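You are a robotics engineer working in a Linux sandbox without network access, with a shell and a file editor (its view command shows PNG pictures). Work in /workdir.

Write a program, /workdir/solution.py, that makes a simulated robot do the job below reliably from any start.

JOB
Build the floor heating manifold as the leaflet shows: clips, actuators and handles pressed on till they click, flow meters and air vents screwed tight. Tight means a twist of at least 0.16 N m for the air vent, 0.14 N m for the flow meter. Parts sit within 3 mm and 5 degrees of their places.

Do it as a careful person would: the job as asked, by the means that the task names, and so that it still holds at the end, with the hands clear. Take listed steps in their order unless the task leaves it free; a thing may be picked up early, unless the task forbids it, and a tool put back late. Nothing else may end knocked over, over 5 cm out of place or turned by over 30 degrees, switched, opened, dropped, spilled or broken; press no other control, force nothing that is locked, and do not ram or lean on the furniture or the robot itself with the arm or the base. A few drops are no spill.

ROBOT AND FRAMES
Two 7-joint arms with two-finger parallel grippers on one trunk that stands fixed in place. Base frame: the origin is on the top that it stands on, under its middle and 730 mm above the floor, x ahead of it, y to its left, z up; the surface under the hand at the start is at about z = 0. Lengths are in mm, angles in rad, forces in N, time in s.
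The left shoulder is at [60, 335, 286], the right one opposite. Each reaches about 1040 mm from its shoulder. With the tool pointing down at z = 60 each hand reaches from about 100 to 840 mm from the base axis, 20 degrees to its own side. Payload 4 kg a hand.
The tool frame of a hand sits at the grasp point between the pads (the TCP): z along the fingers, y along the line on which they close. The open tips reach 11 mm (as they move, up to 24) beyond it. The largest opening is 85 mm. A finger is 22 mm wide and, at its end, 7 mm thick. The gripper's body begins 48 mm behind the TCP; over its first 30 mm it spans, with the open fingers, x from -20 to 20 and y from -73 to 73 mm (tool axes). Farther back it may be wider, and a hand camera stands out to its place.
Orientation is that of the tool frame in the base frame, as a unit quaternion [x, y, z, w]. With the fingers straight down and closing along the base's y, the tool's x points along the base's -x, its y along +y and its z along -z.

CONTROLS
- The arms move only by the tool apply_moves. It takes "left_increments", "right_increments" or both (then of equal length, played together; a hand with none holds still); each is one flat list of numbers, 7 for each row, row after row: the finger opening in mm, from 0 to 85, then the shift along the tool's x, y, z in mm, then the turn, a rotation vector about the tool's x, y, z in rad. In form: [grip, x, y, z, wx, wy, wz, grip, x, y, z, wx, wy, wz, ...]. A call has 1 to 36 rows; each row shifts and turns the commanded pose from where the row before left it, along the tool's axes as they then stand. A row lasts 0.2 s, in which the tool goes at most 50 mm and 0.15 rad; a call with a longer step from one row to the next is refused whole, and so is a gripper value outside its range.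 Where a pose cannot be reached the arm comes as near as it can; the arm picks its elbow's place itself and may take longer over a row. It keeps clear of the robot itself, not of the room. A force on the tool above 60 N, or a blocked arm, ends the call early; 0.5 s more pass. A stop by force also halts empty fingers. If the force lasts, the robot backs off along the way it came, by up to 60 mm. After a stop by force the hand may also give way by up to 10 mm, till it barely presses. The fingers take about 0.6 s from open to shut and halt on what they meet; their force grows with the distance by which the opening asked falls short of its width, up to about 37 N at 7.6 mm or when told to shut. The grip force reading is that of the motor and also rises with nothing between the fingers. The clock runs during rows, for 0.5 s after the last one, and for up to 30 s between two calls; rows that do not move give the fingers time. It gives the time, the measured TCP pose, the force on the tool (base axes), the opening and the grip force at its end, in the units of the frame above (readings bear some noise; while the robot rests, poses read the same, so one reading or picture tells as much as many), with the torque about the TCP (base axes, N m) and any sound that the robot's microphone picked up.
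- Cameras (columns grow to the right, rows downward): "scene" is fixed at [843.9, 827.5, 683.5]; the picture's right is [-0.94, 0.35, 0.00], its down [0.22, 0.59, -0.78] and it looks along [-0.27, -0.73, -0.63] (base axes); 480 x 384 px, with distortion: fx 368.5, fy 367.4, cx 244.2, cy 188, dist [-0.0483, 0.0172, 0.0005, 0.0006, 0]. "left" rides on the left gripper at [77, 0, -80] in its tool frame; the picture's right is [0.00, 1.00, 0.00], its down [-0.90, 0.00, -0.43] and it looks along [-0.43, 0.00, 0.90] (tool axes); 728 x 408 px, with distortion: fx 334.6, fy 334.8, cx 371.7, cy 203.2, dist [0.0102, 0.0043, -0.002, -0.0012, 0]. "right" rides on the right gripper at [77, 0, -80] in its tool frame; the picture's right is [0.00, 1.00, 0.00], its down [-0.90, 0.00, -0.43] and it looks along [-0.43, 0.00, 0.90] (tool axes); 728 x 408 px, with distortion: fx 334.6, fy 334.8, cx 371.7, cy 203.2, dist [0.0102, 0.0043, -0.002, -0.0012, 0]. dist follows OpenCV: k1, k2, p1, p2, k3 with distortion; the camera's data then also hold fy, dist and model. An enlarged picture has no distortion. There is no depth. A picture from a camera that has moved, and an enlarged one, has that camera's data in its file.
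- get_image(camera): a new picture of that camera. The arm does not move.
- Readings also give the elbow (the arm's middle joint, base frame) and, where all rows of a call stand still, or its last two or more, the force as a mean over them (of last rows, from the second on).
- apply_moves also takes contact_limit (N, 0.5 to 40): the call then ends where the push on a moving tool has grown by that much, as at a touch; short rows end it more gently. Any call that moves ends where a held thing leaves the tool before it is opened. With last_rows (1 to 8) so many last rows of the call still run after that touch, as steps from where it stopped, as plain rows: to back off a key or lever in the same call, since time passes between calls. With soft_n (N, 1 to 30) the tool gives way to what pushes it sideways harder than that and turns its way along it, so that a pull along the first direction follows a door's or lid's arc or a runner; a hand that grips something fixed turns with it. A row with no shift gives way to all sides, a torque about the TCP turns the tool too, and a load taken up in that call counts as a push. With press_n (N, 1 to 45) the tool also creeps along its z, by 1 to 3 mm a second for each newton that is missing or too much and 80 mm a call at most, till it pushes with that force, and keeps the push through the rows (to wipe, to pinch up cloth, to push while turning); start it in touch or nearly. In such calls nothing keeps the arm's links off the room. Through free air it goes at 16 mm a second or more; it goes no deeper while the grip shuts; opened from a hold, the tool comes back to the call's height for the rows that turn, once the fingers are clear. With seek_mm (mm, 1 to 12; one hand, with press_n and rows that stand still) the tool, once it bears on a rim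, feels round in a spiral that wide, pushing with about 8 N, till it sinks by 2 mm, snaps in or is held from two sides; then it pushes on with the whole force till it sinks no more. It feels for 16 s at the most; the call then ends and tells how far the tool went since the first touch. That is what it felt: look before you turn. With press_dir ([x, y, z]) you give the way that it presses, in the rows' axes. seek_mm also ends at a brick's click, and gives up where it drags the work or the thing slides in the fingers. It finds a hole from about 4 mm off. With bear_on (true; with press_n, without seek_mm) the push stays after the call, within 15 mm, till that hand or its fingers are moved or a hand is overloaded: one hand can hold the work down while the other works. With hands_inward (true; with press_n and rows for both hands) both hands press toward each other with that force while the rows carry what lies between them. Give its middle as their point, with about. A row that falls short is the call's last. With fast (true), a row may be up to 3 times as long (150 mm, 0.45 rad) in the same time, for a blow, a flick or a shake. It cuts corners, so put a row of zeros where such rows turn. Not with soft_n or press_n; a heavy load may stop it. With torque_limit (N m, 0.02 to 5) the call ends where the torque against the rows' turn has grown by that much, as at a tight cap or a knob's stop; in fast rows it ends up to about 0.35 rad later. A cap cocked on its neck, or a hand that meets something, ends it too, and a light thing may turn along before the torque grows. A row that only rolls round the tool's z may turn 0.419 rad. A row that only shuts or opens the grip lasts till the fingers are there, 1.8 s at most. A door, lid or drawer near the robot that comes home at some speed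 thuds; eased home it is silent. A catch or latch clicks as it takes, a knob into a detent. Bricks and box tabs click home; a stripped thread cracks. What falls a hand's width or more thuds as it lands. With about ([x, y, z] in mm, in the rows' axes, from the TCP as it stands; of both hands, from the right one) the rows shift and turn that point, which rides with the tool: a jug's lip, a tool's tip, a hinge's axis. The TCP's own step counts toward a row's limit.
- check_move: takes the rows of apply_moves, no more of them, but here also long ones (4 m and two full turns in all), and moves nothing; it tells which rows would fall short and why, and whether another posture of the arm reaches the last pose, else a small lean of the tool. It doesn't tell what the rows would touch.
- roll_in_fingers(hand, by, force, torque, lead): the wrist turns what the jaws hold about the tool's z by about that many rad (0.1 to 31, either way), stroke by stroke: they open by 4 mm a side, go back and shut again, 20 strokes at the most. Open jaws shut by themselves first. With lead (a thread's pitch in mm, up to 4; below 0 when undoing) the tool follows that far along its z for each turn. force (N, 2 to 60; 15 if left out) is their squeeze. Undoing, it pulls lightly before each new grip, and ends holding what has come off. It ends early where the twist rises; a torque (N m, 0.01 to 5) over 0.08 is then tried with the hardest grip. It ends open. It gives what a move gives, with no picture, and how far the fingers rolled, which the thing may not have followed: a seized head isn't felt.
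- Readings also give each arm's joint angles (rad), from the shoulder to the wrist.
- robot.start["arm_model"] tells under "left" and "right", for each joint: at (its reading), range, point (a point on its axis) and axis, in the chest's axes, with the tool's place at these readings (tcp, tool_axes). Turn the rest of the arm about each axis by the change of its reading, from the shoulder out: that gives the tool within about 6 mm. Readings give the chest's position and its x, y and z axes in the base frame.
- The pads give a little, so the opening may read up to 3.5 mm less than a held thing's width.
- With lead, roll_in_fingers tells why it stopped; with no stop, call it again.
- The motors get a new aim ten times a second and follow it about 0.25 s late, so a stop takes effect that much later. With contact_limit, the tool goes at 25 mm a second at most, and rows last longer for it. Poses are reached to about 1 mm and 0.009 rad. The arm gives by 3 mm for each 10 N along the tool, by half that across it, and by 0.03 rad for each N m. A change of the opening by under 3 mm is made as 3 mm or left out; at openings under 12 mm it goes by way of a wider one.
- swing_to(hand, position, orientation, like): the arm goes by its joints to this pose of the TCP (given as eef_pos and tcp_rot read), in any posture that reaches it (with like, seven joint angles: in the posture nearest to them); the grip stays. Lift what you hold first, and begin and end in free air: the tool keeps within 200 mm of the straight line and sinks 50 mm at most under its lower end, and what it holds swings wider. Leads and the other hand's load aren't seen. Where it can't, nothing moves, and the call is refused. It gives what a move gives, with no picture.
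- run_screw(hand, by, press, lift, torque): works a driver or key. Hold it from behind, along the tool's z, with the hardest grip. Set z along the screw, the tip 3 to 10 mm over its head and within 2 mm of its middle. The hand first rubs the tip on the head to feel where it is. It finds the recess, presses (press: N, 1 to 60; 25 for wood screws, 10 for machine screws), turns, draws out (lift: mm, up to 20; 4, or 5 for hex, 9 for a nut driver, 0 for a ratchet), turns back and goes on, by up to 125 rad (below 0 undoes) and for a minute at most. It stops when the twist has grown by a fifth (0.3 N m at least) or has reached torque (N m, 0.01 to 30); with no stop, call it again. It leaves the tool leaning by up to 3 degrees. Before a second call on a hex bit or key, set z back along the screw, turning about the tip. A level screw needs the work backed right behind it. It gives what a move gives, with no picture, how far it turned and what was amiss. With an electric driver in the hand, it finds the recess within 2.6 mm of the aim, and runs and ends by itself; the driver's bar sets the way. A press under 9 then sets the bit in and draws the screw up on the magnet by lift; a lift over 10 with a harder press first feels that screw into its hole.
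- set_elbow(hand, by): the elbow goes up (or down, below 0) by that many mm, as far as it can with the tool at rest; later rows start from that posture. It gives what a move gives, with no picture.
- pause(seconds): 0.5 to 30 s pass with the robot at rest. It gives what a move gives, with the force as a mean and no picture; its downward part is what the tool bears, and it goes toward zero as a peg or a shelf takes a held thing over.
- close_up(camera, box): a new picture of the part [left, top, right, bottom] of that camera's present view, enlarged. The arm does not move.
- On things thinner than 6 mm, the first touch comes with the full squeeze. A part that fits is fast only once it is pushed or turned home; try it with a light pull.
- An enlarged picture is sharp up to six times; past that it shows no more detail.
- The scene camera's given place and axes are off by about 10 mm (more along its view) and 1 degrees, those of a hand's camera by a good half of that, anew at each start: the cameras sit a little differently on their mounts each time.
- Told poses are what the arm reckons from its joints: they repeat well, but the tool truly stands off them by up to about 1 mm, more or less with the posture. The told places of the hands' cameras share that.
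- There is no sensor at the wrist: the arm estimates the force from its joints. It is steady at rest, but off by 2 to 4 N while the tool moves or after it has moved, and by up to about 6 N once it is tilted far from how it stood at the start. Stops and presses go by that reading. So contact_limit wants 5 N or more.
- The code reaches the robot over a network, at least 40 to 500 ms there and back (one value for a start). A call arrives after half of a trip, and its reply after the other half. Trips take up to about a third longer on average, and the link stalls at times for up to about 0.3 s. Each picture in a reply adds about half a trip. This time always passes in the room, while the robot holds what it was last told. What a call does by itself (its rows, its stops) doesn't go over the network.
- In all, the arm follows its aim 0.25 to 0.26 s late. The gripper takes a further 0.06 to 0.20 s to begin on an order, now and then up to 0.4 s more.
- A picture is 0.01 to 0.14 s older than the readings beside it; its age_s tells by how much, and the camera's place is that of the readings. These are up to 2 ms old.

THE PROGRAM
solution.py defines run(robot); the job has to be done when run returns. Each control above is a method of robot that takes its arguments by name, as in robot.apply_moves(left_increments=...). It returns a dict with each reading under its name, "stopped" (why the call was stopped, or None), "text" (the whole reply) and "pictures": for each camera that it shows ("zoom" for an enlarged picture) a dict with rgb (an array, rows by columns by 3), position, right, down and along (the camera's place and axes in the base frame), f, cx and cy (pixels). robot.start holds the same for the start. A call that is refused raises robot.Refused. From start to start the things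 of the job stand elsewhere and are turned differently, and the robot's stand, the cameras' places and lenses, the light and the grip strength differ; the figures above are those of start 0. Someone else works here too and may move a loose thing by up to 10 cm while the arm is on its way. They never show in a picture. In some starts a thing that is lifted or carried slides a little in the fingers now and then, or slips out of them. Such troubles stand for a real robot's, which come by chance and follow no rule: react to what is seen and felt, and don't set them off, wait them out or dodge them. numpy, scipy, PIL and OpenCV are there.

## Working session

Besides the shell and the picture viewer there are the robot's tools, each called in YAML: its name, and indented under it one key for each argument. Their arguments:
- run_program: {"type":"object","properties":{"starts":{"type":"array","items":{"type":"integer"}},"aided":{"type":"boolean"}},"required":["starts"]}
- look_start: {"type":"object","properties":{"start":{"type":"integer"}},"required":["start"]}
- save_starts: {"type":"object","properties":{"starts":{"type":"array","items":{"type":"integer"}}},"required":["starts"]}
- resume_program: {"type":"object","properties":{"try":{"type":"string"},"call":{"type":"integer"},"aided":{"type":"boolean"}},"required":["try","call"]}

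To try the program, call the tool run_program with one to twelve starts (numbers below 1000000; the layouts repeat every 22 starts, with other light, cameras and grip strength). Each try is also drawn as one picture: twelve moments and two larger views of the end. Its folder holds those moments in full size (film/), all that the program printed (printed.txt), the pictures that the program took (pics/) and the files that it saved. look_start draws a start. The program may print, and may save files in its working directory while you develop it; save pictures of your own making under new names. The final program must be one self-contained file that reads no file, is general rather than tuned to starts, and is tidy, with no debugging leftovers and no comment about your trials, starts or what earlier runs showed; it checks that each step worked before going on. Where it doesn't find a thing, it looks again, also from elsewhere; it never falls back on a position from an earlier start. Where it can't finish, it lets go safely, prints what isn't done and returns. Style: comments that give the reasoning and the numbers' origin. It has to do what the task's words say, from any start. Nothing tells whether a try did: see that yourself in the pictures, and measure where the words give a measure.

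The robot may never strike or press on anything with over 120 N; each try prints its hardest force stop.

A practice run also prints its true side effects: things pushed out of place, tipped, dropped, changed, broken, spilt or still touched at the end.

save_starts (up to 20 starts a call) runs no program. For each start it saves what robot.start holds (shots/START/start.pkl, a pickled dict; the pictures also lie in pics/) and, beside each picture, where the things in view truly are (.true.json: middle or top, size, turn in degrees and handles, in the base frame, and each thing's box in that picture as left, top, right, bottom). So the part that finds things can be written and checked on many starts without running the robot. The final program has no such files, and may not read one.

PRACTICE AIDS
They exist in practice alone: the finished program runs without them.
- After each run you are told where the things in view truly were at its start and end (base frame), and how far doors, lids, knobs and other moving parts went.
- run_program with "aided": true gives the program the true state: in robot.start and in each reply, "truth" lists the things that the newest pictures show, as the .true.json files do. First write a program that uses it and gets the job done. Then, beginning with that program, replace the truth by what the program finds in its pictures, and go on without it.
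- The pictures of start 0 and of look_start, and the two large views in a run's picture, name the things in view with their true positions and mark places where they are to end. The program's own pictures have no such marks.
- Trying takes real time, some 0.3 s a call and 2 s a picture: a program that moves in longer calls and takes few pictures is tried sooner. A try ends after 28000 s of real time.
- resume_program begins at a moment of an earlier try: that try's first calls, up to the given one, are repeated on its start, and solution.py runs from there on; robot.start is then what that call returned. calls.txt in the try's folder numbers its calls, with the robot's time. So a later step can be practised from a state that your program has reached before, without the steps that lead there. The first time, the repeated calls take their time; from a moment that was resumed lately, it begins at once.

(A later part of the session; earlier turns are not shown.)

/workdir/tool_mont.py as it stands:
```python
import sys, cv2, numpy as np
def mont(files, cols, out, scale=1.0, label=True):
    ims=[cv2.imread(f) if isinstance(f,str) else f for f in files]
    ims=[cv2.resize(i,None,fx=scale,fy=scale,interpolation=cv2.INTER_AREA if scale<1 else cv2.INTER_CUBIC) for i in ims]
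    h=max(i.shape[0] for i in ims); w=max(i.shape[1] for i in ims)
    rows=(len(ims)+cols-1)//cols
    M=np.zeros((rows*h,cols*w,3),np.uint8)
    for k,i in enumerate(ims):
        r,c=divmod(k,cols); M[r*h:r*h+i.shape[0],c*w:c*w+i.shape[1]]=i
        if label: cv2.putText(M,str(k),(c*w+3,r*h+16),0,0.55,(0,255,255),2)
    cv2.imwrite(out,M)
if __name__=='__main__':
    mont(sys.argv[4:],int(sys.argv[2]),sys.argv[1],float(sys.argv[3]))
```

```bash
cd /workdir; cat dev/40_room.py dev/50_plan.py; cat dev/90_dev.py dev/e2.py
```

```text
# ---------------------------------------------------------------------------------------------
# Room for the hand.  Everything is come at from above, so a map of heights tells what is free.
# ---------------------------------------------------------------------------------------------

HEADROOM = 2.0  # over a thing; heights are known to about 1 mm, and the arm keeps to them as well


def box_points(lo, hi, spacing):
    """Points all over the faces of a box."""
    grid = np.stack(np.meshgrid(*(np.linspace(a, b, int((b - a) / spacing) + 2) for a, b in zip(lo, hi))), axis=-1).reshape(-1, 3)
    return grid[((grid == lo) | (grid == hi)).any(1)]


@functools.lru_cache(None)
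def hand_points(opening):
    """Points all over the gripper; they are sparse on its body, which is taken 4 mm larger for that."""
    fingers = [box_points(lo, hi, 4 if hi[0] - lo[0] < 23 and hi[1] - lo[1] < 14 else 8) for lo, hi in finger_boxes(opening)]
    return np.vstack(fingers + [box_points(lo - 4, hi + 4, 15) for lo, hi in HAND_BOXES]).astype(np.float32)


class Relief:
    """The height of the table and of some things on it, for each square mm of the kit's frame."""

    CORNER, SIZE = np.array([-900, -480]), np.array([1700, 1000])
    MARGINS = (0, 2, 4, 6, 9, 12)

    def __init__(self, bench, things):
        self.to_map = shift(*-self.CORNER) @ inv(bench.frame)
        heights = np.zeros(self.SIZE, np.float32)
        (x0, y0), (x1, y1) = np.transpose(MAT) - self.CORNER
        heights[x0:x1, y0:y1] = MAT_TOP
        heights[:, bench.TABLE[1][1] - self.CORNER[1]:] = 130  # the back of the table isn't surveyed, and clothes lie there
        for thing in things:
            T, shape = self.to_map @ thing.T, thing.kind.shape
            for (_, corners), faces in zip(shape.solids, np.split(shape.faces @ inv(T), shape.first_face[1:])):
                ends = apply(T, corners)[:, :2]
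                (x0, y0), (x1, y1) = np.clip([ends.min(0), ends.max(0) + 2], 0, self.SIZE).astype(int)
                room = -(np.stack(np.mgrid[x0:x1, y0:y1], axis=2) @ faces[:, :2].T + faces[:, 3])
                up = faces[:, 2] > 0.05
                top = ((room[..., up] + 0.5) / faces[up, 2]).min(2)
                within = (room - faces[:, 2] * top[..., None] > -0.6).all(2)
                heights[x0:x1, y0:y1] = np.maximum(heights[x0:x1, y0:y1], (top - 0.5) * within)
        self.maps = []  # the heights with everything widened by each of MARGINS
        for more in np.diff(self.MARGINS, prepend=0):
            heights = cv2.dilate(heights, cv2.getStructuringElement(cv2.MORPH_ELLIPSE, (2 * more + 1,) * 2))
            self.maps.append(heights.astype(np.float16))

    def cells(self, in_map):
        x, y = ((in_map[..., i] + 0.5).clip(0, self.SIZE[i] - 1).astype(np.int32) for i in (0, 1))
        return x * int(self.SIZE[1]) + y

    def room(self, poses, points):
        """For points carried to each of the poses, the widest margin that they keep sideways; -1: none."""
        poses, found = (self.to_map @ np.reshape(poses, (-1, 4, 4))).astype(np.float32), []
        for T in np.array_split(poses, len(poses) // 100 + 1):
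            q = points @ T[:, :3, :3].transpose(0, 2, 1) + T[:, None, :3, 3]
            cells, z, free = self.cells(q), q[..., 2] - HEADROOM, np.arange(len(T))
            found.append(np.full(len(T), -1))
            for margin, heights in zip(self.MARGINS, self.maps):
                free = free[(heights.ravel()[cells[free]] <= z[free]).all(1)]
                found[-1][free] = margin
        return np.concatenate(found)

    def rise(self, T, points):
        """How far points carried at a pose must go up to be level with the tops of all that is near."""
        q = apply(self.to_map @ T, points)
        return (self.maps[-1].ravel()[self.cells(q)] - q[:, 2]).max()

    def elbow_room(self, points):
        """For points on the table, the distance to the nearest thing that stands on it or on the mat."""
        return distance_to(self.maps[0] > MAT_TOP + 1).ravel()[self.cells(apply(self.to_map, points))]


class Unseen:
    """Stands in for the relief till the table has been seen: the leaflet, its tallest thing, may be anywhere."""

    @staticmethod
    def rise(T, points):
        return LEAFLET.shape.corners[:, 2].max() - apply(T, points)[:, 2].min()
# ---------------------------------------------------------------------------------------------
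# Planning.  A part is fitted with a grip from straight above.  One that lies is first stood up: it
# is taken with the hand leaning one way, and put down with the hand leaning the other way.
# ---------------------------------------------------------------------------------------------

@dataclasses.dataclass
class Grasp:
    tool: np.ndarray  # in the part's frame
    width: float
    opening: int
    cost: float = 0.0
    up: np.ndarray = None  # the part's direction that points up once it is put down


def top_grasps(kind):
    height, width, opening = kind.hold
    turns = np.arange(0, 2 * np.pi, np.pi / (12 if kind.fold == ROUND else 1))
    return [Grasp(shift(z=height) @ turn(Z, a) @ DOWN, width, opening) for a in turns]


def bar_grasps(bar):
    """Grasps across a bar's tube, best at its balance, which the valve puts 28 mm off its middle.

    They go deep, so that a bar that slides down stays between the fingers.  The closing fingers
    square up a bar that lies rolled by up to 0.6 rad against them.
    """
    roll = np.arctan2(bar.T[2, 1], bar.T[2, 2])
    return sorted((Grasp(TUBE @ shift(x) @ turn(X, off) @ shift(z=height) @ turn(Z, a) @ DOWN, 30, opening,
                         abs(x + 28) / 15 + height / 8 + 2 * abs(off) + 2 * abs(roll + off) + opening / 60)
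                   for x in (-28, -46, -10) for off in {np.clip(lean - roll, -0.6, 0.6) for lean in (-0.3, -0.15, 0, 0.15, 0.3)}
                   for height in (-3, 4, 11, 18) for opening in (52, 66, 82) for a in (0, np.pi)), key=lambda grasp: grasp.cost)


def lowest(corners, directions):
    return (corners @ np.transpose(directions)).min(0)


def turning_grasps(thing, ups, ground):
    """Grasps that clear the ground both as a part lies now and with one of ups pointing up."""
    kind, now, found = thing.kind, thing.T[2, :3], []
    floors = lowest(kind.shape.corners, ups)
    sideways, deep = np.meshgrid(np.arange(-12, 13, 4), np.arange(-8, 25, 1.0), indexing='ij')
    for line, width, patch in kind.pinches:
        slope, tip, opening = abs(line @ now), tip_of(width), int(width) + 16
        if slope > 0.65:
            continue
        hand = np.vstack([box_corners(boxes).reshape(-1, 3) for boxes in (finger_boxes(width), finger_boxes(opening))]
                         + [box_corners(HAND_BOXES + [[-6] * 3, [6] * 3]).reshape(-1, 3)])
        for y, lean in itertools.product((line, -line), np.radians(np.arange(-65, 66, 5))):
            z = apply(turn(y, lean), unit((line @ now) * line - now))
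            R = np.column_stack([np.cross(y, z), y, z])
            tilts, slopes = np.arccos(np.clip(-ups @ z, -1, 1)), np.abs(ups @ y)
            k = (tilts + 2 * slopes).argmin()
            if tilts[k] > 1.2 or slopes[k] > 0.3:
                continue
            # The pads are 22 wide and 37 long, and a part is safe only 1 mm within their rim.
            places = patch.mean(0) + sideways[..., None] * R[:, 0] + (deep[..., None] - tip) * z
            on_pad = (patch - places[..., None, :]) @ R
            held = (np.abs(on_pad[..., 0]) < 10) & (np.abs(on_pad[..., 2] - tip + 18.5) < 17.5)
            spread = np.hypot(*(np.where(held, on_pad[..., i], -99).max(2) - np.where(held, on_pad[..., i], 99).min(2) for i in (0, 2)))
            spread *= held.any(2)
            centre = (held @ patch) / np.maximum(held.sum(2), 1)[..., None]
            clear = np.minimum(places @ now + lowest(hand, [now @ R]) + thing.T[2, 3] - ground,
                               places @ ups[k] + lowest(hand, [ups[k] @ R]) - floors[k])
            costs = (0.25 * np.maximum(14 - spread, 0) + 0.03 * np.abs(sideways) + 0.4 * np.maximum(3.5 - clear, 0)
                     + 0.03 * np.linalg.norm(centre - kind.shape.middle, axis=2)
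                     + 0.1 * np.maximum(np.where(held, on_pad[..., 2], 99).min(2) - tip + 9, 0)
                     + UNREACHABLE * ((spread < 5) | (clear < HEADROOM + 0.1)))
            costs += 8 / width + 3 * (slope + slopes[k]) + 2 * sum(max(a - 0.5, 0) ** 2 for a in (abs(lean), tilts[k]))
            # Shallower grasps than the best are kept as well, for where something is in the fingers' way.
            found += [Grasp(pose(places[i, j], R), width, opening, costs[i, j], ups[k])
                      for i, best in enumerate(costs.argmin(1)) for j in range(best, -1, -2) if costs[i, j] < UNREACHABLE]
    return sorted(found, key=lambda grasp: grasp.cost)


def only_pads_touch(kind, grasp):
    """Whether the rest of a part keeps clear of the closing fingers and of the palm."""
    boxes = np.vstack([finger_boxes(w) for w in (grasp.width + 2, grasp.opening)] + [HAND_BOXES]) + [[-2, 0, -2], [2, 0, 2]]
    q = apply(inv(grasp.tool), kind.shape.skin)[:, None]
    return not ((q > boxes[:, 0]) & (q < boxes[:, 1])).all(2).any()


def crowding(room):
    """The cost of a margin: parts are placed to about a mm, so 2 mm is the least that will do."""
    return np.interp(room, [0, 2, 4, 6, 9], [UNREACHABLE, 2.5, 0.9, 0.3, 0])


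class Planner:
    """Ways to take one thing and to put it down, among the others as they now stand."""

    def __init__(self, bench, arms, thing):
        self.bench, self.arms, self.thing = bench, arms, thing
        self.others = Relief(bench, bench.besides(thing))
        self.all = Relief(bench, bench.besides(thing) + [thing])

    def free(self, grasps):
        """Yields the grasps with room for the open and the closed fingers, at a narrower opening if need be."""
        for first in range(0, len(grasps), 200):
            found = []
            for width, opening in {(grasp.width, grasp.opening) for grasp in grasps[first:first + 200]}:
                group = [grasp for grasp in grasps[first:first + 200] if (grasp.width, grasp.opening) == (width, opening)]
                poses = np.array([self.thing.T @ grasp.tool for grasp in group])
                shut = self.others.room(poses, hand_points(int(width)))
                for size in (opening, opening - 6):
                    room = np.minimum(shut, self.all.room(poses, hand_points(size)))
                    found += [dataclasses.replace(grasp, opening=size, cost=grasp.cost + cost)
                              for grasp, cost in zip(group, crowding(room)) if cost < UNREACHABLE]
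            yield from sorted(found, key=lambda grasp: grasp.cost)

    def picks(self, grasps, also=lambda arm, grasp: 0):
        """(cost, arm, grasp) for the best grasps that an arm can reach, best first."""
        found, easy = [], {}
        for grasp in grasps:
            way = grasp.tool[:3, :3].tobytes()
            if way not in easy:
                easy[way] = [arm for arm in self.arms if arm.cost(self.thing.T @ grasp.tool) < UNREACHABLE]
        for grasp in self.free([grasp for grasp in grasps if easy[grasp.tool[:3, :3].tobytes()]]):
            if only_pads_touch(self.thing.kind, grasp):
                T = self.thing.T @ grasp.tool
                for arm in easy[grasp.tool[:3, :3].tobytes()]:
                    cost = grasp.cost + arm.cost(raised(T, 60), T) + also(arm, grasp)
                    found += [(cost, arm, grasp)] * bool(cost < UNREACHABLE)
            if len(found) >= 150:
                break
        return sorted(found, key=lambda pick: pick[0])

    def spots(self, arm, toward):
        """(cost, point) for free places on level ground, well within reach and on the way to a point."""
        bench = self.bench
        points = apply(bench.frame, [(x, y, 0) for x in range(-560, 440, 20) for y in range(-220, 200, 20)])
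        on_mat, near_mat = (bench.within(points, MAT, margin) for margin in (32, -32))
        points[:, 2] = MAT_TOP * on_mat
        room, reach = self.others.elbow_room(points), np.linalg.norm((points - arm.shoulder)[:, :2], axis=1)
        way = sum(np.linalg.norm((points - end)[:, :2], axis=1) for end in (self.thing.middle, toward))
        costs = way / 300 + np.maximum(75 - room, 0) / 12 + 1.0 * ~on_mat + np.maximum(np.abs(reach - 480) - 100, 0) / 40
        costs[(near_mat & ~on_mat) | (room < 42) | bench.within(points, bench.reserved)] = UNREACHABLE
        best = []
        for i in np.argsort(costs):
            if costs[i] < UNREACHABLE and len(best) < 14 and all(np.linalg.norm(points[i] - p) > 35 for _, p in best):
                best.append((costs[i], points[i]))
        return best

    def put_downs(self, arm, grasp, spots):
        """The best tool pose to let go at, with the grasp's side up, and its cost."""
        kind = self.thing.kind
        rest = tip_onto(grasp.up, Z) @ shift(*-kind.shape.middle)
        rest = raised(rest, -apply(rest, kind.shape.corners)[:, 2].min())
        yaws = np.radians(np.arange(0, 360, 15))
        poses = np.concatenate([level_poses(point, yaws) @ rest for _, point in spots])
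        tools = poses @ grasp.tool
        costs = np.repeat([cost for cost, _ in spots], len(yaws)) + 2 * crowding(self.others.room(tools, hand_points(grasp.opening)) - 3)
        picked = arm.posture(self.thing.T @ grasp.tool)[0]
        for i in np.flatnonzero(costs < UNREACHABLE):
            joints, cost = arm.posture(tools[i])
            costs[i] += cost + 0.15 * np.abs(joints - picked).sum()
        if grasp.up[2] < 0.9:
            costs[costs < UNREACHABLE] += self.standing_up(Thing(kind, rest), poses[costs < UNREACHABLE])
        for i in np.argsort(costs)[:20]:
            if costs[i] < UNREACHABLE and arm.cost(raised(tools[i], 60), tools[i]) < UNREACHABLE:
                return tools[i], costs[i]
        return None, UNREACHABLE

    def standing_up(self, lying, poses):
        """For poses in which a part lies on one and the same side, the cost of taking it again to stand it up."""
        costs, tried = np.full(len(poses), UNREACHABLE), []
        for grasp in turning_grasps(lying, Z[None], 0) if len(poses) else ():
            if len(tried) < 6 and not any(np.allclose(R, grasp.tool[:3, :3]) for R in tried) and only_pads_touch(lying.kind, grasp):
                tried.append(grasp.tool[:3, :3])
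                tools = poses @ grasp.tool
                more = grasp.cost + crowding(self.others.room(tools, hand_points(grasp.opening)) - 3)
                for i in np.flatnonzero(more < costs):
                    costs[i] = min(costs[i], more[i] + min(arm.cost(tools[i]) for arm in self.arms))
        return costs

    def move(self, ups, toward):
        """(cost, arm, grasp, tool pose to let go at) that leaves the thing on a free place with one of ups up."""
        ground = self.bench.ground(apply(self.thing.T, self.thing.kind.shape.corners)).min()
        picks = self.picks(turning_grasps(self.thing, np.reshape(ups, (-1, 3)), ground))
        spots = {arm: self.spots(arm, toward) for arm in self.arms}
        plans, tried = [], []
        for cost, arm, grasp in picks:
            if spots[arm] and len(plans) < 3 and len(tried) < 12 and not any(a is arm and np.allclose(R, grasp.tool[:3, :3]) for a, R in tried):
                tried.append((arm, grasp.tool[:3, :3]))
                T, more = self.put_downs(arm, grasp, spots[arm])
                plans += [(cost + more, arm, grasp, T)] * bool(more < UNREACHABLE)
        return min(plans, key=lambda plan: plan[0], default=None)


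def sight(point, distance, yaw, lean=(0, 0, 0)):
    """The tool's pose from which the camera looks straight at a point."""
    return shift(*point) @ turn(lean) @ turn(Z, yaw) @ DOWN @ shift(*-apply(Camera.TOLD, distance * Z))


def viewpoints(arm, relief, point, distance, yaws):
    """(cost, pose) from which an arm can look at a point; it leans in or out where it has to."""
    outward, found = np.cross(unit((point - arm.shoulder) * [1, 1, 0]), Z), []
    for yaw in yaws:
        for lean in (0, 0.2, -0.2, 0.4, -0.4, 0.6, 0.8):
            for back in (0, 40, 80, 140, 200):
                T = sight(point, distance + back, yaw, lean * outward)
                if relief.rise(T, hand_points(85)) < -25:
                    cost = arm.cost(T) + 2 * abs(lean) + back / 80
                    found += [(cost, T)] * bool(cost < UNREACHABLE)
                    break
    return found
# ======== development harness ========
import pickle, time, traceback
np.set_printoptions(precision=1, suppress=True, linewidth=200)
LOG = open('log.txt', 'w', buffering=1); CALLS = [0]; VIEWS = []; JOB = [None]; LAST = [85]; PICS = [0]
BEGUN = time.time(); TIMES = {}
_print = print
def log(*a): _print(*a, file=LOG)
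def print(*a): log('!! #%d' % CALLS[0], *a)
KINDS = {k.name: k for k in [*LOOSE, *BARS.values(), PLATE, WOODWORK, LEAFLET, TRUNK]}
def pack(ts): return [(t.kind.name, t.T.tolist(), float(t.quality)) for t in ts]
def unpack(ts):
    out = []
    for n, T, q in ts:
        out.append(Thing(KINDS[n], np.array(T))); out[-1].quality = q
    return out
def desc(t):
    b = JOB[0].bench
    return '%s%s t%d q%.2f' % (t.kind.name, b.local(t.middle) if b else '', np.degrees(t.tilt), t.quality)
class Spy:
    def __init__(s, r): s.r = r; s.start = r.start; s.Refused = r.Refused
    def __getattr__(s, name):
        def call(**kw):
            if time.time() - BEGUN > CAP: raise TimeUp()
            CALLS[0] += 1
            t0 = time.time()
            try: d = getattr(s.r, name)(**kw); TIMES[name] = TIMES.get(name, 0) + time.time() - t0
            except s.Refused as e:
                a = JOB[0].arms[kw.get('hand') == 'right']; CALLS[0] -= 1
                log('   REFUSED', name, e, a.joints.round(2).tolist(), np.round(kw.get('like', 0), 2).tolist(), a.tool[:3, 3], np.array(kw.get('position', 0))); raise
            TIMES['sim'] = d.get('clock', TIMES.get('sim', 0))
            side = kw.get('hand') or ('left' if 'left_increments' in kw else 'right' if 'right_increments' in kw else None)
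            opts = {k: v for k, v in kw.items() if k not in ('left_increments', 'right_increments', 'hand', 'position', 'orientation', 'like')}
            shut = name == 'apply_moves' and len(kw[side + '_increments']) == 7 and kw[side + '_increments'][0] == 0 and not any(kw[side + '_increments'])
            if side and ((opts and opts != {'contact_limit': 8}) or d['stopped'] or d.get('heard') or (shut and LAST[0] != 0)):
                b = JOB[0].bench; p = np.array(d[side + '_eef_pos'])
                extra = ' | '.join(l for l in d['text'].split('\n') if not l.startswith(('left', 'right', 'clock', 'chest', 'truth')))
                extra = 'STOP' if 'force on the tool changed' in extra and 'heard' not in extra else extra[:420]
                log('   #%d' % CALLS[0], name[:5], side[0], opts, b.local(p) if b else p, 'F', np.array(d[side + '_contact_force']), 'Mz %.2f' % d[side + '_ft_torque'][2], 'w', d[side + '_opening'], extra)
            if name == 'apply_moves': LAST[0] = kw[side + '_increments'][0]
            return d
        return call
def wrap_method(cls, name, before=None, after=None):
    f = getattr(cls, name)
    def g(*a, **k):
        if before: before(*a, **k)
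        r = f(*a, **k)
        if after: after(r, *a, **k)
        return r
    setattr(cls, name, g)
def state(j):
    b = j.bench
    return dict(cams=[(a.camera.mount.tolist(), a.camera.mat.tolist()) for a in j.arms], grips=[a.grip for a in j.arms], busy=[j.arms.index(a) for a in j.busy],
                furniture=pack(b.furniture), bars={c: pack([t]) for c, t in b.bars.items()}, fitted=pack(b.fitted), loose=pack(b.loose),
                bars_to_do=list(j.bars_to_do), to_do=[SEATS.index(s) for s in j.to_do], calls=CALLS[0],
                loads=[a.load and (pack([a.load]), (a.grasp.tool.tolist(), a.grasp.width, a.grasp.opening)) for a in j.arms])
def restore(j, S):
    for a, (m, mat), g, l in zip(j.arms, S['cams'], S['grips'], S['loads']):
        a.camera.mount, a.camera.mat, a.grip = np.array(m), np.array(mat), g
        if l: a.load = unpack(l[0])[0]; a.grasp = Grasp(np.array(l[1][0]), *l[1][1:])
    j.busy = [j.arms[i] for i in S['busy']]; f = unpack(S['furniture']); j.bench = b = Bench(f[0]); b.furniture = f; b.woodwork = f[1]
    b.bars = {c: unpack(t)[0] for c, t in S['bars'].items()}
    for t in b.bars.values(): t.checked = True
    b.fitted = unpack(S['fitted']); b.loose = unpack(S['loose'])
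    j.bars_to_do = S['bars_to_do']; b.reserved = b.reserved if j.bars_to_do else ((-280, 220), (LANE, 130)); j.to_do = [SEATS[i] for i in S['to_do']]; CALLS[0] = S['calls']
    for a in j.arms: a.whole = View(j.robot.get_image(camera=a.side)['pictures'][a.side], a.camera, a.tool[:3, 3], a.opening)
def checkpoint(j, what):
    log('== #%d %s (cpu %.0f, pics %d, %.0f s, sim %.0f)' % (CALLS[0], what, time.process_time(), PICS[0], time.time() - BEGUN, TIMES.get('sim', 0)))
    with open('states.txt', 'a') as f: f.write(repr(state(j)) + '\n')
def saw(v, arm, *a, **k):
    PICS[0] += 1; v.tag = CALLS[0]
    with open('views.pkl', 'ab') as f:
        pickle.dump(dict(tag=v.tag, side=arm.side, tool=v.tool, opening=float(v.opening), f=v.f, centre=v.centre, scale=v.scale, mount=arm.camera.mount, mat=arm.camera.mat,
                         png=cv2.imencode('.png', v.rgba)[1].tobytes()), f)
def record(what, views, things, **more):
    with open('fits.pkl', 'ab') as f: pickle.dump(dict(what=what, tags=[v.tag for v in views], things=pack(things), **more), f)
wrap_method(Arm, 'look', after=saw)
wrap_method(Job, 'survey', after=lambda r, j: log('survey', j.bench.frame[:3, 3], '%.1f' % np.degrees(yaw_of(j.bench.frame)), [desc(t) for t in [*j.bench.bars.values(), j.bench.furniture[-1]]], '\n  ' + '; '.join(map(desc, j.bench.loose))))
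wrap_method(Job, 'lay_bar', before=lambda j, c: checkpoint(j, 'bar ' + c))
wrap_method(Job, 'fetch', before=lambda j, s: checkpoint(j, 'fetch %s' % s))
wrap_method(Job, 'mount', before=lambda j, a, s: checkpoint(j, 'mount %s' % s))
def updated(r, j, views, centre, radius, *a):
    near = [t for t in j.bench.loose if np.linalg.norm((t.middle - centre)[:2]) < radius]
    record('update', views, near, centre=centre)
    if radius < 200: log('  #%d update' % CALLS[0], j.bench.local(centre)[:2], '; '.join(map(desc, sorted(near, key=lambda t: np.linalg.norm(t.middle - centre)))))
wrap_method(Job, 'update', after=updated)
wrap_method(Job, 'grip', before=lambda j, a, t, g, *_: log('  take', a.side[0], desc(t), 'w%d/%d c%.1f lean %d z %.1f' % (g.width, g.opening, g.cost, np.degrees(angle_between((t.T @ g.tool)[:3, 2], -Z)) * np.sign((t.T @ g.tool)[2, 0]), (t.T @ g.tool)[2, 3])))
wrap_method(Job, 'put_down', before=lambda j, a, T, **_: log('  put', j.bench.local(T[:3, 3]), 'lean %d' % (np.degrees(angle_between(T[:3, 2], -Z)) * np.sign(T[2, 0])), 'tilt %d' % np.degrees(Thing(a.load.kind, T @ a.load.T).tilt)))
_refine = refine
def refine(thing, views, others=(), **o):
    T0 = thing.T; m0 = thing.middle; q = _refine(thing, views, others, **o)
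    if len(views) == 1 and 'doubt' in o:
        inhand = np.allclose(views[0].tool, np.eye(4)); K = np.eye(4) if inhand else JOB[0].bench.frame
        record('hand' if inhand else 'one', views, [thing], before=T0)
        log('   #%d %s %s q%.2f' % (CALLS[0], 'hand' if inhand else 'see', thing.kind.name, q), (thing.middle - m0) @ K[:3, :3], np.degrees(rotvec(thing.T @ inv(T0))))
    return q
def local_seat(T, j, view, seat, part):
    record('one', [view], [Thing(BARS[seat.bar], T @ shift(-seat.x, 0, -seat.height))]); log('   #%d local bar' % CALLS[0], (T - j.home(seat))[:3, 3] @ j.bench.frame[:3, :3])
wrap_method(Job, 'seat_in', after=local_seat)
wrap_method(Arm, 'swing', before=lambda a, route: log('   swing', a.side[0], *route))
wrap_method(Arm, 'centre', before=lambda a, T: LAST.append(((T - a.tool) @ a.load.T)[:2, 3]), after=lambda r, a, T: log('   #%d centre' % CALLS[0], LAST.pop(), ((T - a.tool) @ a.load.T)[:2, 3], 'Tz %.1f' % T[2, 3]))
wrap_method(Job, 'on_seat', after=lambda r, j, s, views: (log('   on_seat', desc(r)), record('update', views, [r])))
_find_bar = find_bar
def find_bar(colour, views, *a):
    t = _find_bar(colour, views, *a); record('update', views, [t])
    log('   #%d find_bar' % CALLS[0], desc(t), np.degrees(Rotation.from_matrix((inv(JOB[0].bench.frame) @ t.T)[:3, :3]).as_euler('xyz'))); return t
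def run(robot):
    j = JOB[0] = Job(Spy(robot))
    try:
        if RESUME: restore(j, RESUME)
        EXTRA(j)
    except Exception:
        log(''.join(l for l in traceback.format_exc().splitlines(True) if l.startswith('  File') or not l.startswith(' '))[-900:])
    import resource; log('== end #%d cpu %.0f pics %d' % (CALLS[0], time.process_time(), PICS[0]), {k: int(v) for k, v in TIMES.items()}, resource.getrusage(0).ru_maxrss // 1000, 'MB')
CAP = 150 * 60
class TimeUp(Exception): pass
def EXTRA(j):
    try: j.work()
    except Stuck as e: print('GAVE UP', e)
    j.leave(); log('LEFT', [str(s) for s in j.to_do])
RESUME = None
import os, re
START = int(re.findall(r'start(\d+)', os.getcwd())[-1]) if re.findall(r'start(\d+)', os.getcwd()) else int.from_bytes(os.urandom(1), 'big')
_trace = Arm.trace; DROPS = []
def trace(self, poses, **o):
    if o and self.load and self.load.kind not in DROPS:
        DROPS.append(self.load.kind); k = (2 + 3 * (START % 10) + 13 * (len(DROPS) - 1)) % 30 + 1
        _trace(self, poses[:k], **o)
        log('   DROP at', k, JOB[0].bench.local(self.tool[:3, 3]))
        load, self.load = self.load, None
        steps = [inv(A) @ B for A, B in zip([self.aim] + poses[k:], poses[k:k + 2])]
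        self.grip = 34 if START % 2 else 60; self.play([np.zeros(6)] * 2); self.grip = 0; self.load = load
        return _trace(self, poses[k:], **o)
    return _trace(self, poses, **o)
Arm.trace = trace
def EXTRA(j):
    log(os.getcwd()); j.to_do = list(SEATS)
    j.survey(); j.persist('clearing', j.clear_site)
    for colour in list(j.bars_to_do):
        try: j.persist(BARS[colour].name, lambda: j.lay_bar(colour)); j.bars_to_do.remove(colour)
        except Stuck as e: print('GAVE UP', e); j.recover(); break
    j.leave()
ATTEMPTS = 4
```

```bash
cd /workdir; cat dev/35_find.py; cat dev/v0.py; cat build.py; ls runs | tail -30
```

```text
# ---------------------------------------------------------------------------------------------
# The bench: what stands where.
# ---------------------------------------------------------------------------------------------

class Bench:
    """The kit's frame, and what is known to stand and lie on the table."""

    TABLE = (-760, 480), (-276, 262)  # the part of the table top that is searched

    def __init__(self, plate):
        self.frame = shift(*plate.T[:2, 3]) @ turn(Z, yaw_of(plate.T))
        self.plate, self.woodwork = plate, Thing(WOODWORK, self.frame)
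        self.furniture = [plate, self.woodwork, Thing(TRUNK, np.eye(4))]
        self.bars, self.fitted, self.loose = {}, [], []
        self.reserved = (-280, 220), (-280, 130)  # nothing is put down there: the manifold's place and the bars' way to it

    @property
    def fixed(self):
        return self.furniture + list(self.bars.values()) + self.fitted

    def besides(self, *things):
        return [t for t in self.fixed + self.loose if t not in things]

    def local(self, points):
        return apply(inv(self.frame), points)

    def within(self, points, area, margin=0.0):
        local = self.local(points)
        return np.all([(local[..., i] > lo + margin) & (local[..., i] < hi - margin) for i, (lo, hi) in enumerate(area)], axis=0)

    def ground(self, points, margin=0.0):
        return MAT_TOP * self.within(points, MAT, margin)


def is_same(kind, A, B, mm, rad):
    """Whether two poses of a part differ by less than that, its symmetry aside."""
    return (np.linalg.norm(apply(A, kind.shape.middle) - apply(B, kind.shape.middle)) < mm
            and A[:3, 2] @ B[:3, 2] > np.cos(rad) and (kind.fold == ROUND or abs(A[:3, 0] @ B[:3, 0]) > np.cos(rad)))


def overlap(a, b):
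    """The share of a's surface that lies well inside b."""
    if np.linalg.norm(a.middle - b.middle) > a.kind.shape.radius + b.kind.shape.radius:
        return 0.0
    return np.mean(b.kind.shape.gap(apply(inv(b.T) @ a.T, a.kind.shape.skin[::7])) < 0.5)


def guesses(kind, seed, views, bench, rng, count=3):
    """A few unlike poses near a point in which the part's outline matches the views."""
    shape = kind.shape
    corners = shape.corners[::1 + len(shape.corners) // 60] - shape.middle

    def heights(turns, middles):
        points = corners @ turns.transpose(0, 2, 1) + middles[:, None]
        return (points[..., 2] - bench.ground(points, 2)).min(1)

    def cost(turns, middles, size):
        poses = np.tile(np.eye(4), (len(turns), 1, 1))
        poses[:, :3, :3], poses[:, :3, 3] = turns, middles - turns @ shape.middle
        colour, edge = mismatch(kind, poses, views, 5 + 7 * size)
        height = heights(turns, middles)
        return poses, colour + (1 - size / 2) * edge + 0.03 * np.maximum(-2 - height, 0) + 0.004 * np.maximum(height - 3, 0)

    # Most parts lie on a side, so most trial poses do; the others lean any way.  The best of them
    # each breed ever closer variants and keep their own best, which keeps them unlike.
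    sides = Rotation.from_rotvec(np.outer(rng.uniform(0, 7, 1600), Z)) * Rotation.create_group('O')[rng.integers(24, size=1600)]
    turns = np.concatenate([sides.as_matrix(), Rotation.random(800, random_state=rng).as_matrix()])
    middles = seed + rng.normal(0, 10, (len(turns), 3))
    middles[:, 2] -= heights(turns, middles)
    poses, costs = cost(turns, middles, 1.2)
    for size, lines in ((1, 60), (0.8, 50), (0.6, 40), (0.5, 30), (0.4, 24), (0.3, 20), (0.2, 16)):
        if costs.min() > 0.95 and size < 0.5:
            return []
        best = np.argsort(costs)[:lines]
        steps = rng.normal(0, size, (lines, 16, 6)) * [4, 4, 1.5, 0.15, 0.15, 0.25] * rng.uniform(0.3, 1.5, (lines, 16, 1))
        steps[:, 0] = 0
        turns = Rotation.from_rotvec(steps[..., 3:].reshape(-1, 3)).as_matrix() @ np.repeat(turns[best], 16, axis=0)
        middles = (middles[best, None] + steps[..., :3]).reshape(-1, 3)
        poses, costs = cost(turns, middles, size)
        best = 16 * np.arange(lines) + costs.reshape(lines, 16).argmin(1)
        turns, middles, poses, costs = turns[best], middles[best], poses[best], costs[best]
    chosen = []
    for i in np.argsort(costs):
        if costs[i] < costs.min() + 0.2 and not any(is_same(kind, poses[i], T, 6, 0.35) for T in chosen):
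            chosen.append(poses[i])
    return [Thing(kind, T) for T in chosen[:count]]


def refine(thing, views, others=(), **options):
    """Fits a thing's outline, and notes how well edges and colours then agree with it."""
    others = [o for o in others if np.linalg.norm(o.middle - thing.middle) < o.kind.shape.radius + 70]
    share = fit(thing, views, others=others, **options)
    colour, edge = mismatch(thing.kind, thing.T[None], views, 6)[:, 0]
    thing.quality = (share + 1 - edge) / 2 - colour / 2
    return thing.quality


GOOD, FAIR, SURE = 0.35, 0.45, 0.55  # a part in plain view gets about 0.7, and what only looks like one under 0.45


def seeds(colour, views, bench, centre, radius):
    """Points near a centre where the views agree on a small patch of a colour, the clearest first."""
    steps, k = np.arange(-radius, radius + 1, 4.0), COLOURS.index(colour)
    grid = np.stack([*np.meshgrid(steps, steps), np.zeros((len(steps),) * 2)], axis=2) + [centre[0], centre[1], 0]
    grid[..., 2] = bench.ground(grid) + (25 if colour == 'white' else 12)
    votes, count = np.zeros((2, len(steps), len(steps)), np.float32)
    for view in views:
        pixels = view.project(grid)
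        shown = sample((view.misses[k] >= 0).astype(np.uint8), pixels)
        votes += shown * (sample(view.colours[k], pixels) / 255)
        count += shown
    votes = (votes / np.maximum(count, min(2, len(views)))) ** 2
    votes = cv2.GaussianBlur(votes, (0, 0), 1.5) - cv2.GaussianBlur(votes, (0, 0), 9)
    votes *= bench.within(grid, bench.TABLE, 3) & (np.linalg.norm(grid[..., :2] - centre[:2], axis=2) < radius)
    peaks = (votes == cv2.dilate(votes, np.ones((7, 7)))) & (votes > (0.3 if colour == 'white' else 0.1))
    return grid[peaks][np.argsort(-votes[peaks])]


def find_parts(views, bench, centre, radius, known, kinds=LOOSE, rivals=()):
    """The loose parts within a radius, other than the known things; of rivals for a place, the best."""
    rng, trials, sure = np.random.default_rng(0), list(rivals), list(known)
    for colour in ('red', 'brass', 'blue', 'white', 'dark'):
        for seed in seeds(colour, views, bench, centre, radius):
            near = sorted((v for v in views if v.sees(seed[None])[0]), key=lambda v: np.linalg.norm(v.pose[:3, 3] - seed) / v.f)[:4]
            for kind in kinds:
                if colour in (kind.colour, kind.shape.colours[1]) and all(t.kind.shape.gap(apply(inv(t.T), [seed]))[0] > 4 for t in sure):
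                    things = guesses(kind, seed, near, bench, rng)
                    things.sort(key=lambda t: -refine(t, near, sure))
                    trials += things
                    sure += [t for t in things[:1] if t.quality > SURE]
    found = []
    for thing in sorted(trials, key=lambda t: -t.quality):
        if thing.quality > GOOD and all(overlap(thing, t) < 0.08 for t in known + found):
            found.append(thing)
    return found


def find_leaflet(views, bench):
    """The leaflet, by its lower edge and its sides; it stands somewhere behind the plate."""
    top = LEAFLET.shape.corners[2] * [0, 1, 1]
    lines = [(np.linspace((-210, 0, 6), (210, 0, 6), 30), X)] + [(np.linspace((x, 0, 6), top * 0.7 + x * X, 14), unit(top)) for x in (-210, 210)]

    def score(x):
        poses, total = bench.frame @ level_poses(x * [1, 1, 0], x[:, 2]), 0
        for points, tangent in lines:
            seen, count = 0, 4
            for view in views:
                C = inv(view.pose) @ poses
                strength, shown, _ = edge_strength(view, points @ C[:, :3, :3].transpose(0, 2, 1) + C[:, None, :3, 3], C[:, None, :3, :3] @ tangent)
                seen, count = seen + (strength * shown).sum(1), count + shown.sum(1)
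            total = total + seen / count
        return total / 3

    rng = np.random.default_rng(0)
    x = rng.uniform((-200, 115, -0.35), (200, 260, 0.35), (12000, 3))
    for size in (8, 5, 3, 2):
        best = x[np.argsort(-score(x))[:100]]
        x = np.vstack([best, np.repeat(best, 15, axis=0) + rng.normal(0, size, (1500, 3)) * [1.5, 1, 0.005]])
    scores = score(x)
    x = x[scores.argmax()]
    return Thing(LEAFLET, bench.frame @ shift(x[0], x[1]) @ turn(Z, x[2])), scores.max()


def find_bar(colour, views, bench, low, high):
    """A bar whose tube lies within bounds on its place and on its roll, pitch and yaw in the kit's frame."""
    kind, rng = BARS[colour], np.random.default_rng(0)

    def poses(x):
        T = level_poses(x[:, :3], x[:, 5])
        T[:, :3, :3] = Rotation.from_euler('xyz', x[:, 3:]).as_matrix()
        return bench.frame @ T @ inv(TUBE)

    def cost(x, size):
        return mismatch(kind, poses(x), views, 5 + 7 * size).sum(0)

    x = rng.uniform(low, high, (6000, 6))
    costs = cost(x, 1.2)
    for size, lines in ((1, 100), (0.8, 80), (0.6, 60), (0.5, 50), (0.4, 40), (0.3, 30), (0.2, 20), (0.15, 20)):
        steps = rng.normal(0, size, (lines, 24, 6)) * [8, 4, 5, 0.2, 0.025, 0.025] * rng.uniform(0.3, 1.5, (lines, 24, 1))
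        steps[:, 0] = 0
        x = np.clip(x[np.argsort(costs)[:lines], None] + steps, low, high)
        costs = cost(x.reshape(-1, 6), size).reshape(lines, 24)
        x, costs = x[np.arange(lines), costs.argmin(1)], costs.min(1)
    bars = [Thing(kind, T) for T in poses(x[np.argsort(costs)[:5]])]
    return max(bars, key=lambda bar: refine(bar, views, doubt=np.where(np.equal(low, high), LEVEL, ANY_POSE)))


def settle(thing, bench):
    """Takes out what a fit leaves loose: a part that nearly rests on level ground does, and a round one has any spin."""
    kind = thing.kind
    ups = np.vstack([Z, -Z, *kind.sides])
    if kind.fold == ROUND:
        thing.T = thing.T @ turn(Z, np.arctan2(thing.T[2, 1], thing.T[2, 0]))
    up = ups[(ups @ thing.T[2, :3]).argmax()]
    middle = shift(*thing.middle)
    T = middle @ tip_onto(thing.T[:3, :3] @ up, Z) @ inv(middle) @ thing.T
    corners = apply(T, kind.shape.corners)
    gap = corners[:, 2].min() - bench.ground(thing.middle)
    if up @ thing.T[2, :3] > np.cos(0.08) and (abs(gap) < 2 or kind in THERMOMETERS.values()):
        thing.T = raised(T, -gap * (abs(gap) < 2))
# offline access to a run's views and fits
import sys,pickle,time,glob,ast; sys.path.insert(0,'.')
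for f in sorted(glob.glob('dev/[0-8][0-9]_*.py')): exec(compile(open(f).read(),f,'exec'))
from tool_mont import mont
np.set_printoptions(precision=2,suppress=True,linewidth=170)
KINDS = {k.name: k for k in [*LOOSE, *BARS.values(), PLATE, WOODWORK, LEAFLET, TRUNK]}
def unpack(ts):
    out = []
    for n, T, q in ts:
        out.append(Thing(KINDS[n], np.array(T))); out[-1].quality = q
    return out
def many(f):
    out=[]
    with open(f,'rb') as h:
        while True:
            try: out.append(pickle.load(h))
            except EOFError: return out
class Run:
    def __init__(s,name):
        s.d='runs/'+name; s.raw={v['tag']:v for v in many(s.d+'/views.pkl')}; s.fits=many(s.d+'/fits.pkl')
        try: s.states=[ast.literal_eval(l.replace('np.float64','').replace('np.int64','')) for l in open(s.d+'/states.txt')]
        except FileNotFoundError: s.states=[]
    def bench(s,tag=0):
        S=([x for x in s.states if x['calls']<=tag] or s.states[:1])[-1]; f=unpack(S['furniture']); b=Bench(f[0]); b.furniture=f; b.woodwork=f[1]
        b.bars={c:unpack(t)[0] for c,t in S['bars'].items()}; b.fitted=unpack(S['fitted']); b.loose=unpack(S['loose']); b.S=S; return b
    def view(s,tag,final=True):
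        r=s.raw[tag]; v=View.__new__(View); c=Camera(); c.mount,c.mat=r['mount'],r['mat']
        if final and s.states: c.mount,c.mat=map(np.array,s.bench(tag).S['cams'][r['side']=='right'])
        v.tool,v.camera,v.opening,v.f,v.centre,v.scale=r['tool'],c,r['opening'],r['f'],r['centre'],r['scale']
        v.rgba=cv2.imdecode(np.frombuffer(r['png'],'u1'),-1); v.tag=tag; return v
    def fit(s,tag):
        f=[f for f in s.fits if tag in f['tags']][-1]; vs=[s.view(t) for t in f['tags']]
        if f['what']=='hand':
            for v in vs: v.tool=np.eye(4)
        return vs,unpack(f['things']),f
def outl(t,view,sp):
    sh=t.kind.shape
    if None in sh.colours and t.kind in (WOODWORK,LEAFLET): sh=Shape([('red',c) for _,c in sh.solids])
    o=outline(sh,inv(view.pose)@t.T,sp)
    return [] if o is None else view.project(apply(t.T,o[0])).clip(-999,2000)
def draw(view,things,sp=3,col=(0,255,0),k=1):
    im=cv2.resize(view.rgba[:,:,2::-1],None,fx=k,fy=k,interpolation=cv2.INTER_CUBIC); im=(255*(im/255.)**0.8).astype('u1')
    for t in things:
        for p in outl(t,view,sp): cv2.circle(im,tuple(np.round(((p+.5)*k-.5)*16).astype(int)),12,col,-1,cv2.LINE_AA,4)
    return im
def crop(view,P,things=(),size=90,out=240):
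    c=view.project(np.array(P,float)); h=size/2*view.f/np.linalg.norm(view.pose[:3,3]-P); sc=out/(2*h)
    M=np.array([[sc,0,out/2-sc*c[0]],[0,sc,out/2-sc*c[1]]])
    im=cv2.warpAffine(np.ascontiguousarray(view.rgba[:,:,2::-1]),M,(out,out),flags=cv2.INTER_CUBIC); im=(255*(im/255.)**0.7).astype('u1')
    for t in things:
        for p in outl(t,view,size/45): cv2.circle(im,tuple(np.round((M@[*p,1])*16).astype(int)),12,(0,255,0),-1,cv2.LINE_AA,4)
    return im
def desc(t,b): return '%s%s t%d q%.2f' % (t.kind.name, b.local(t.middle).round(1), np.degrees(t.tilt), t.quality)
"""build.py [final] | [RUN CALL] [extra.py]"""
import sys,glob,ast
a=sys.argv[1:]
parts=[open(f).read().strip('\n') for f in sorted(glob.glob('dev/[0-8][0-9]_*.py'))]
s=parts[0]+'\n\n'+'\n\n\n'.join(parts[1:])+'\n'
if a[:1]!=['final']:
    s+='\n\n'+open('dev/90_dev.py').read()
    for x in a:
        if x.endswith('.py'): s+=open(x).read()
    if a and not a[0].endswith('.py'):
        S=[l for l in open(f'runs/{a[0]}/states.txt') if f"'calls': {a[1]}," in l][-1]
        s+='RESUME = '+S
open('solution.py','w').write(s); compile(s,'s','exec'); print(len(s.split('\n')),'lines')
009_start9
010_start0
011_start0
012_start0
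013_start0
014_start0
015_start0
016_start0
017_start0
018_start0
019_start0
019_start1
019_start2
019_start3
019_start4
019_start5
019_start6
019_start7
019_start8
019_start9
020_start10
020_start11
020_start12
020_start13
020_start14
020_start15
020_start16
020_start17
020_start18
020_start19
```

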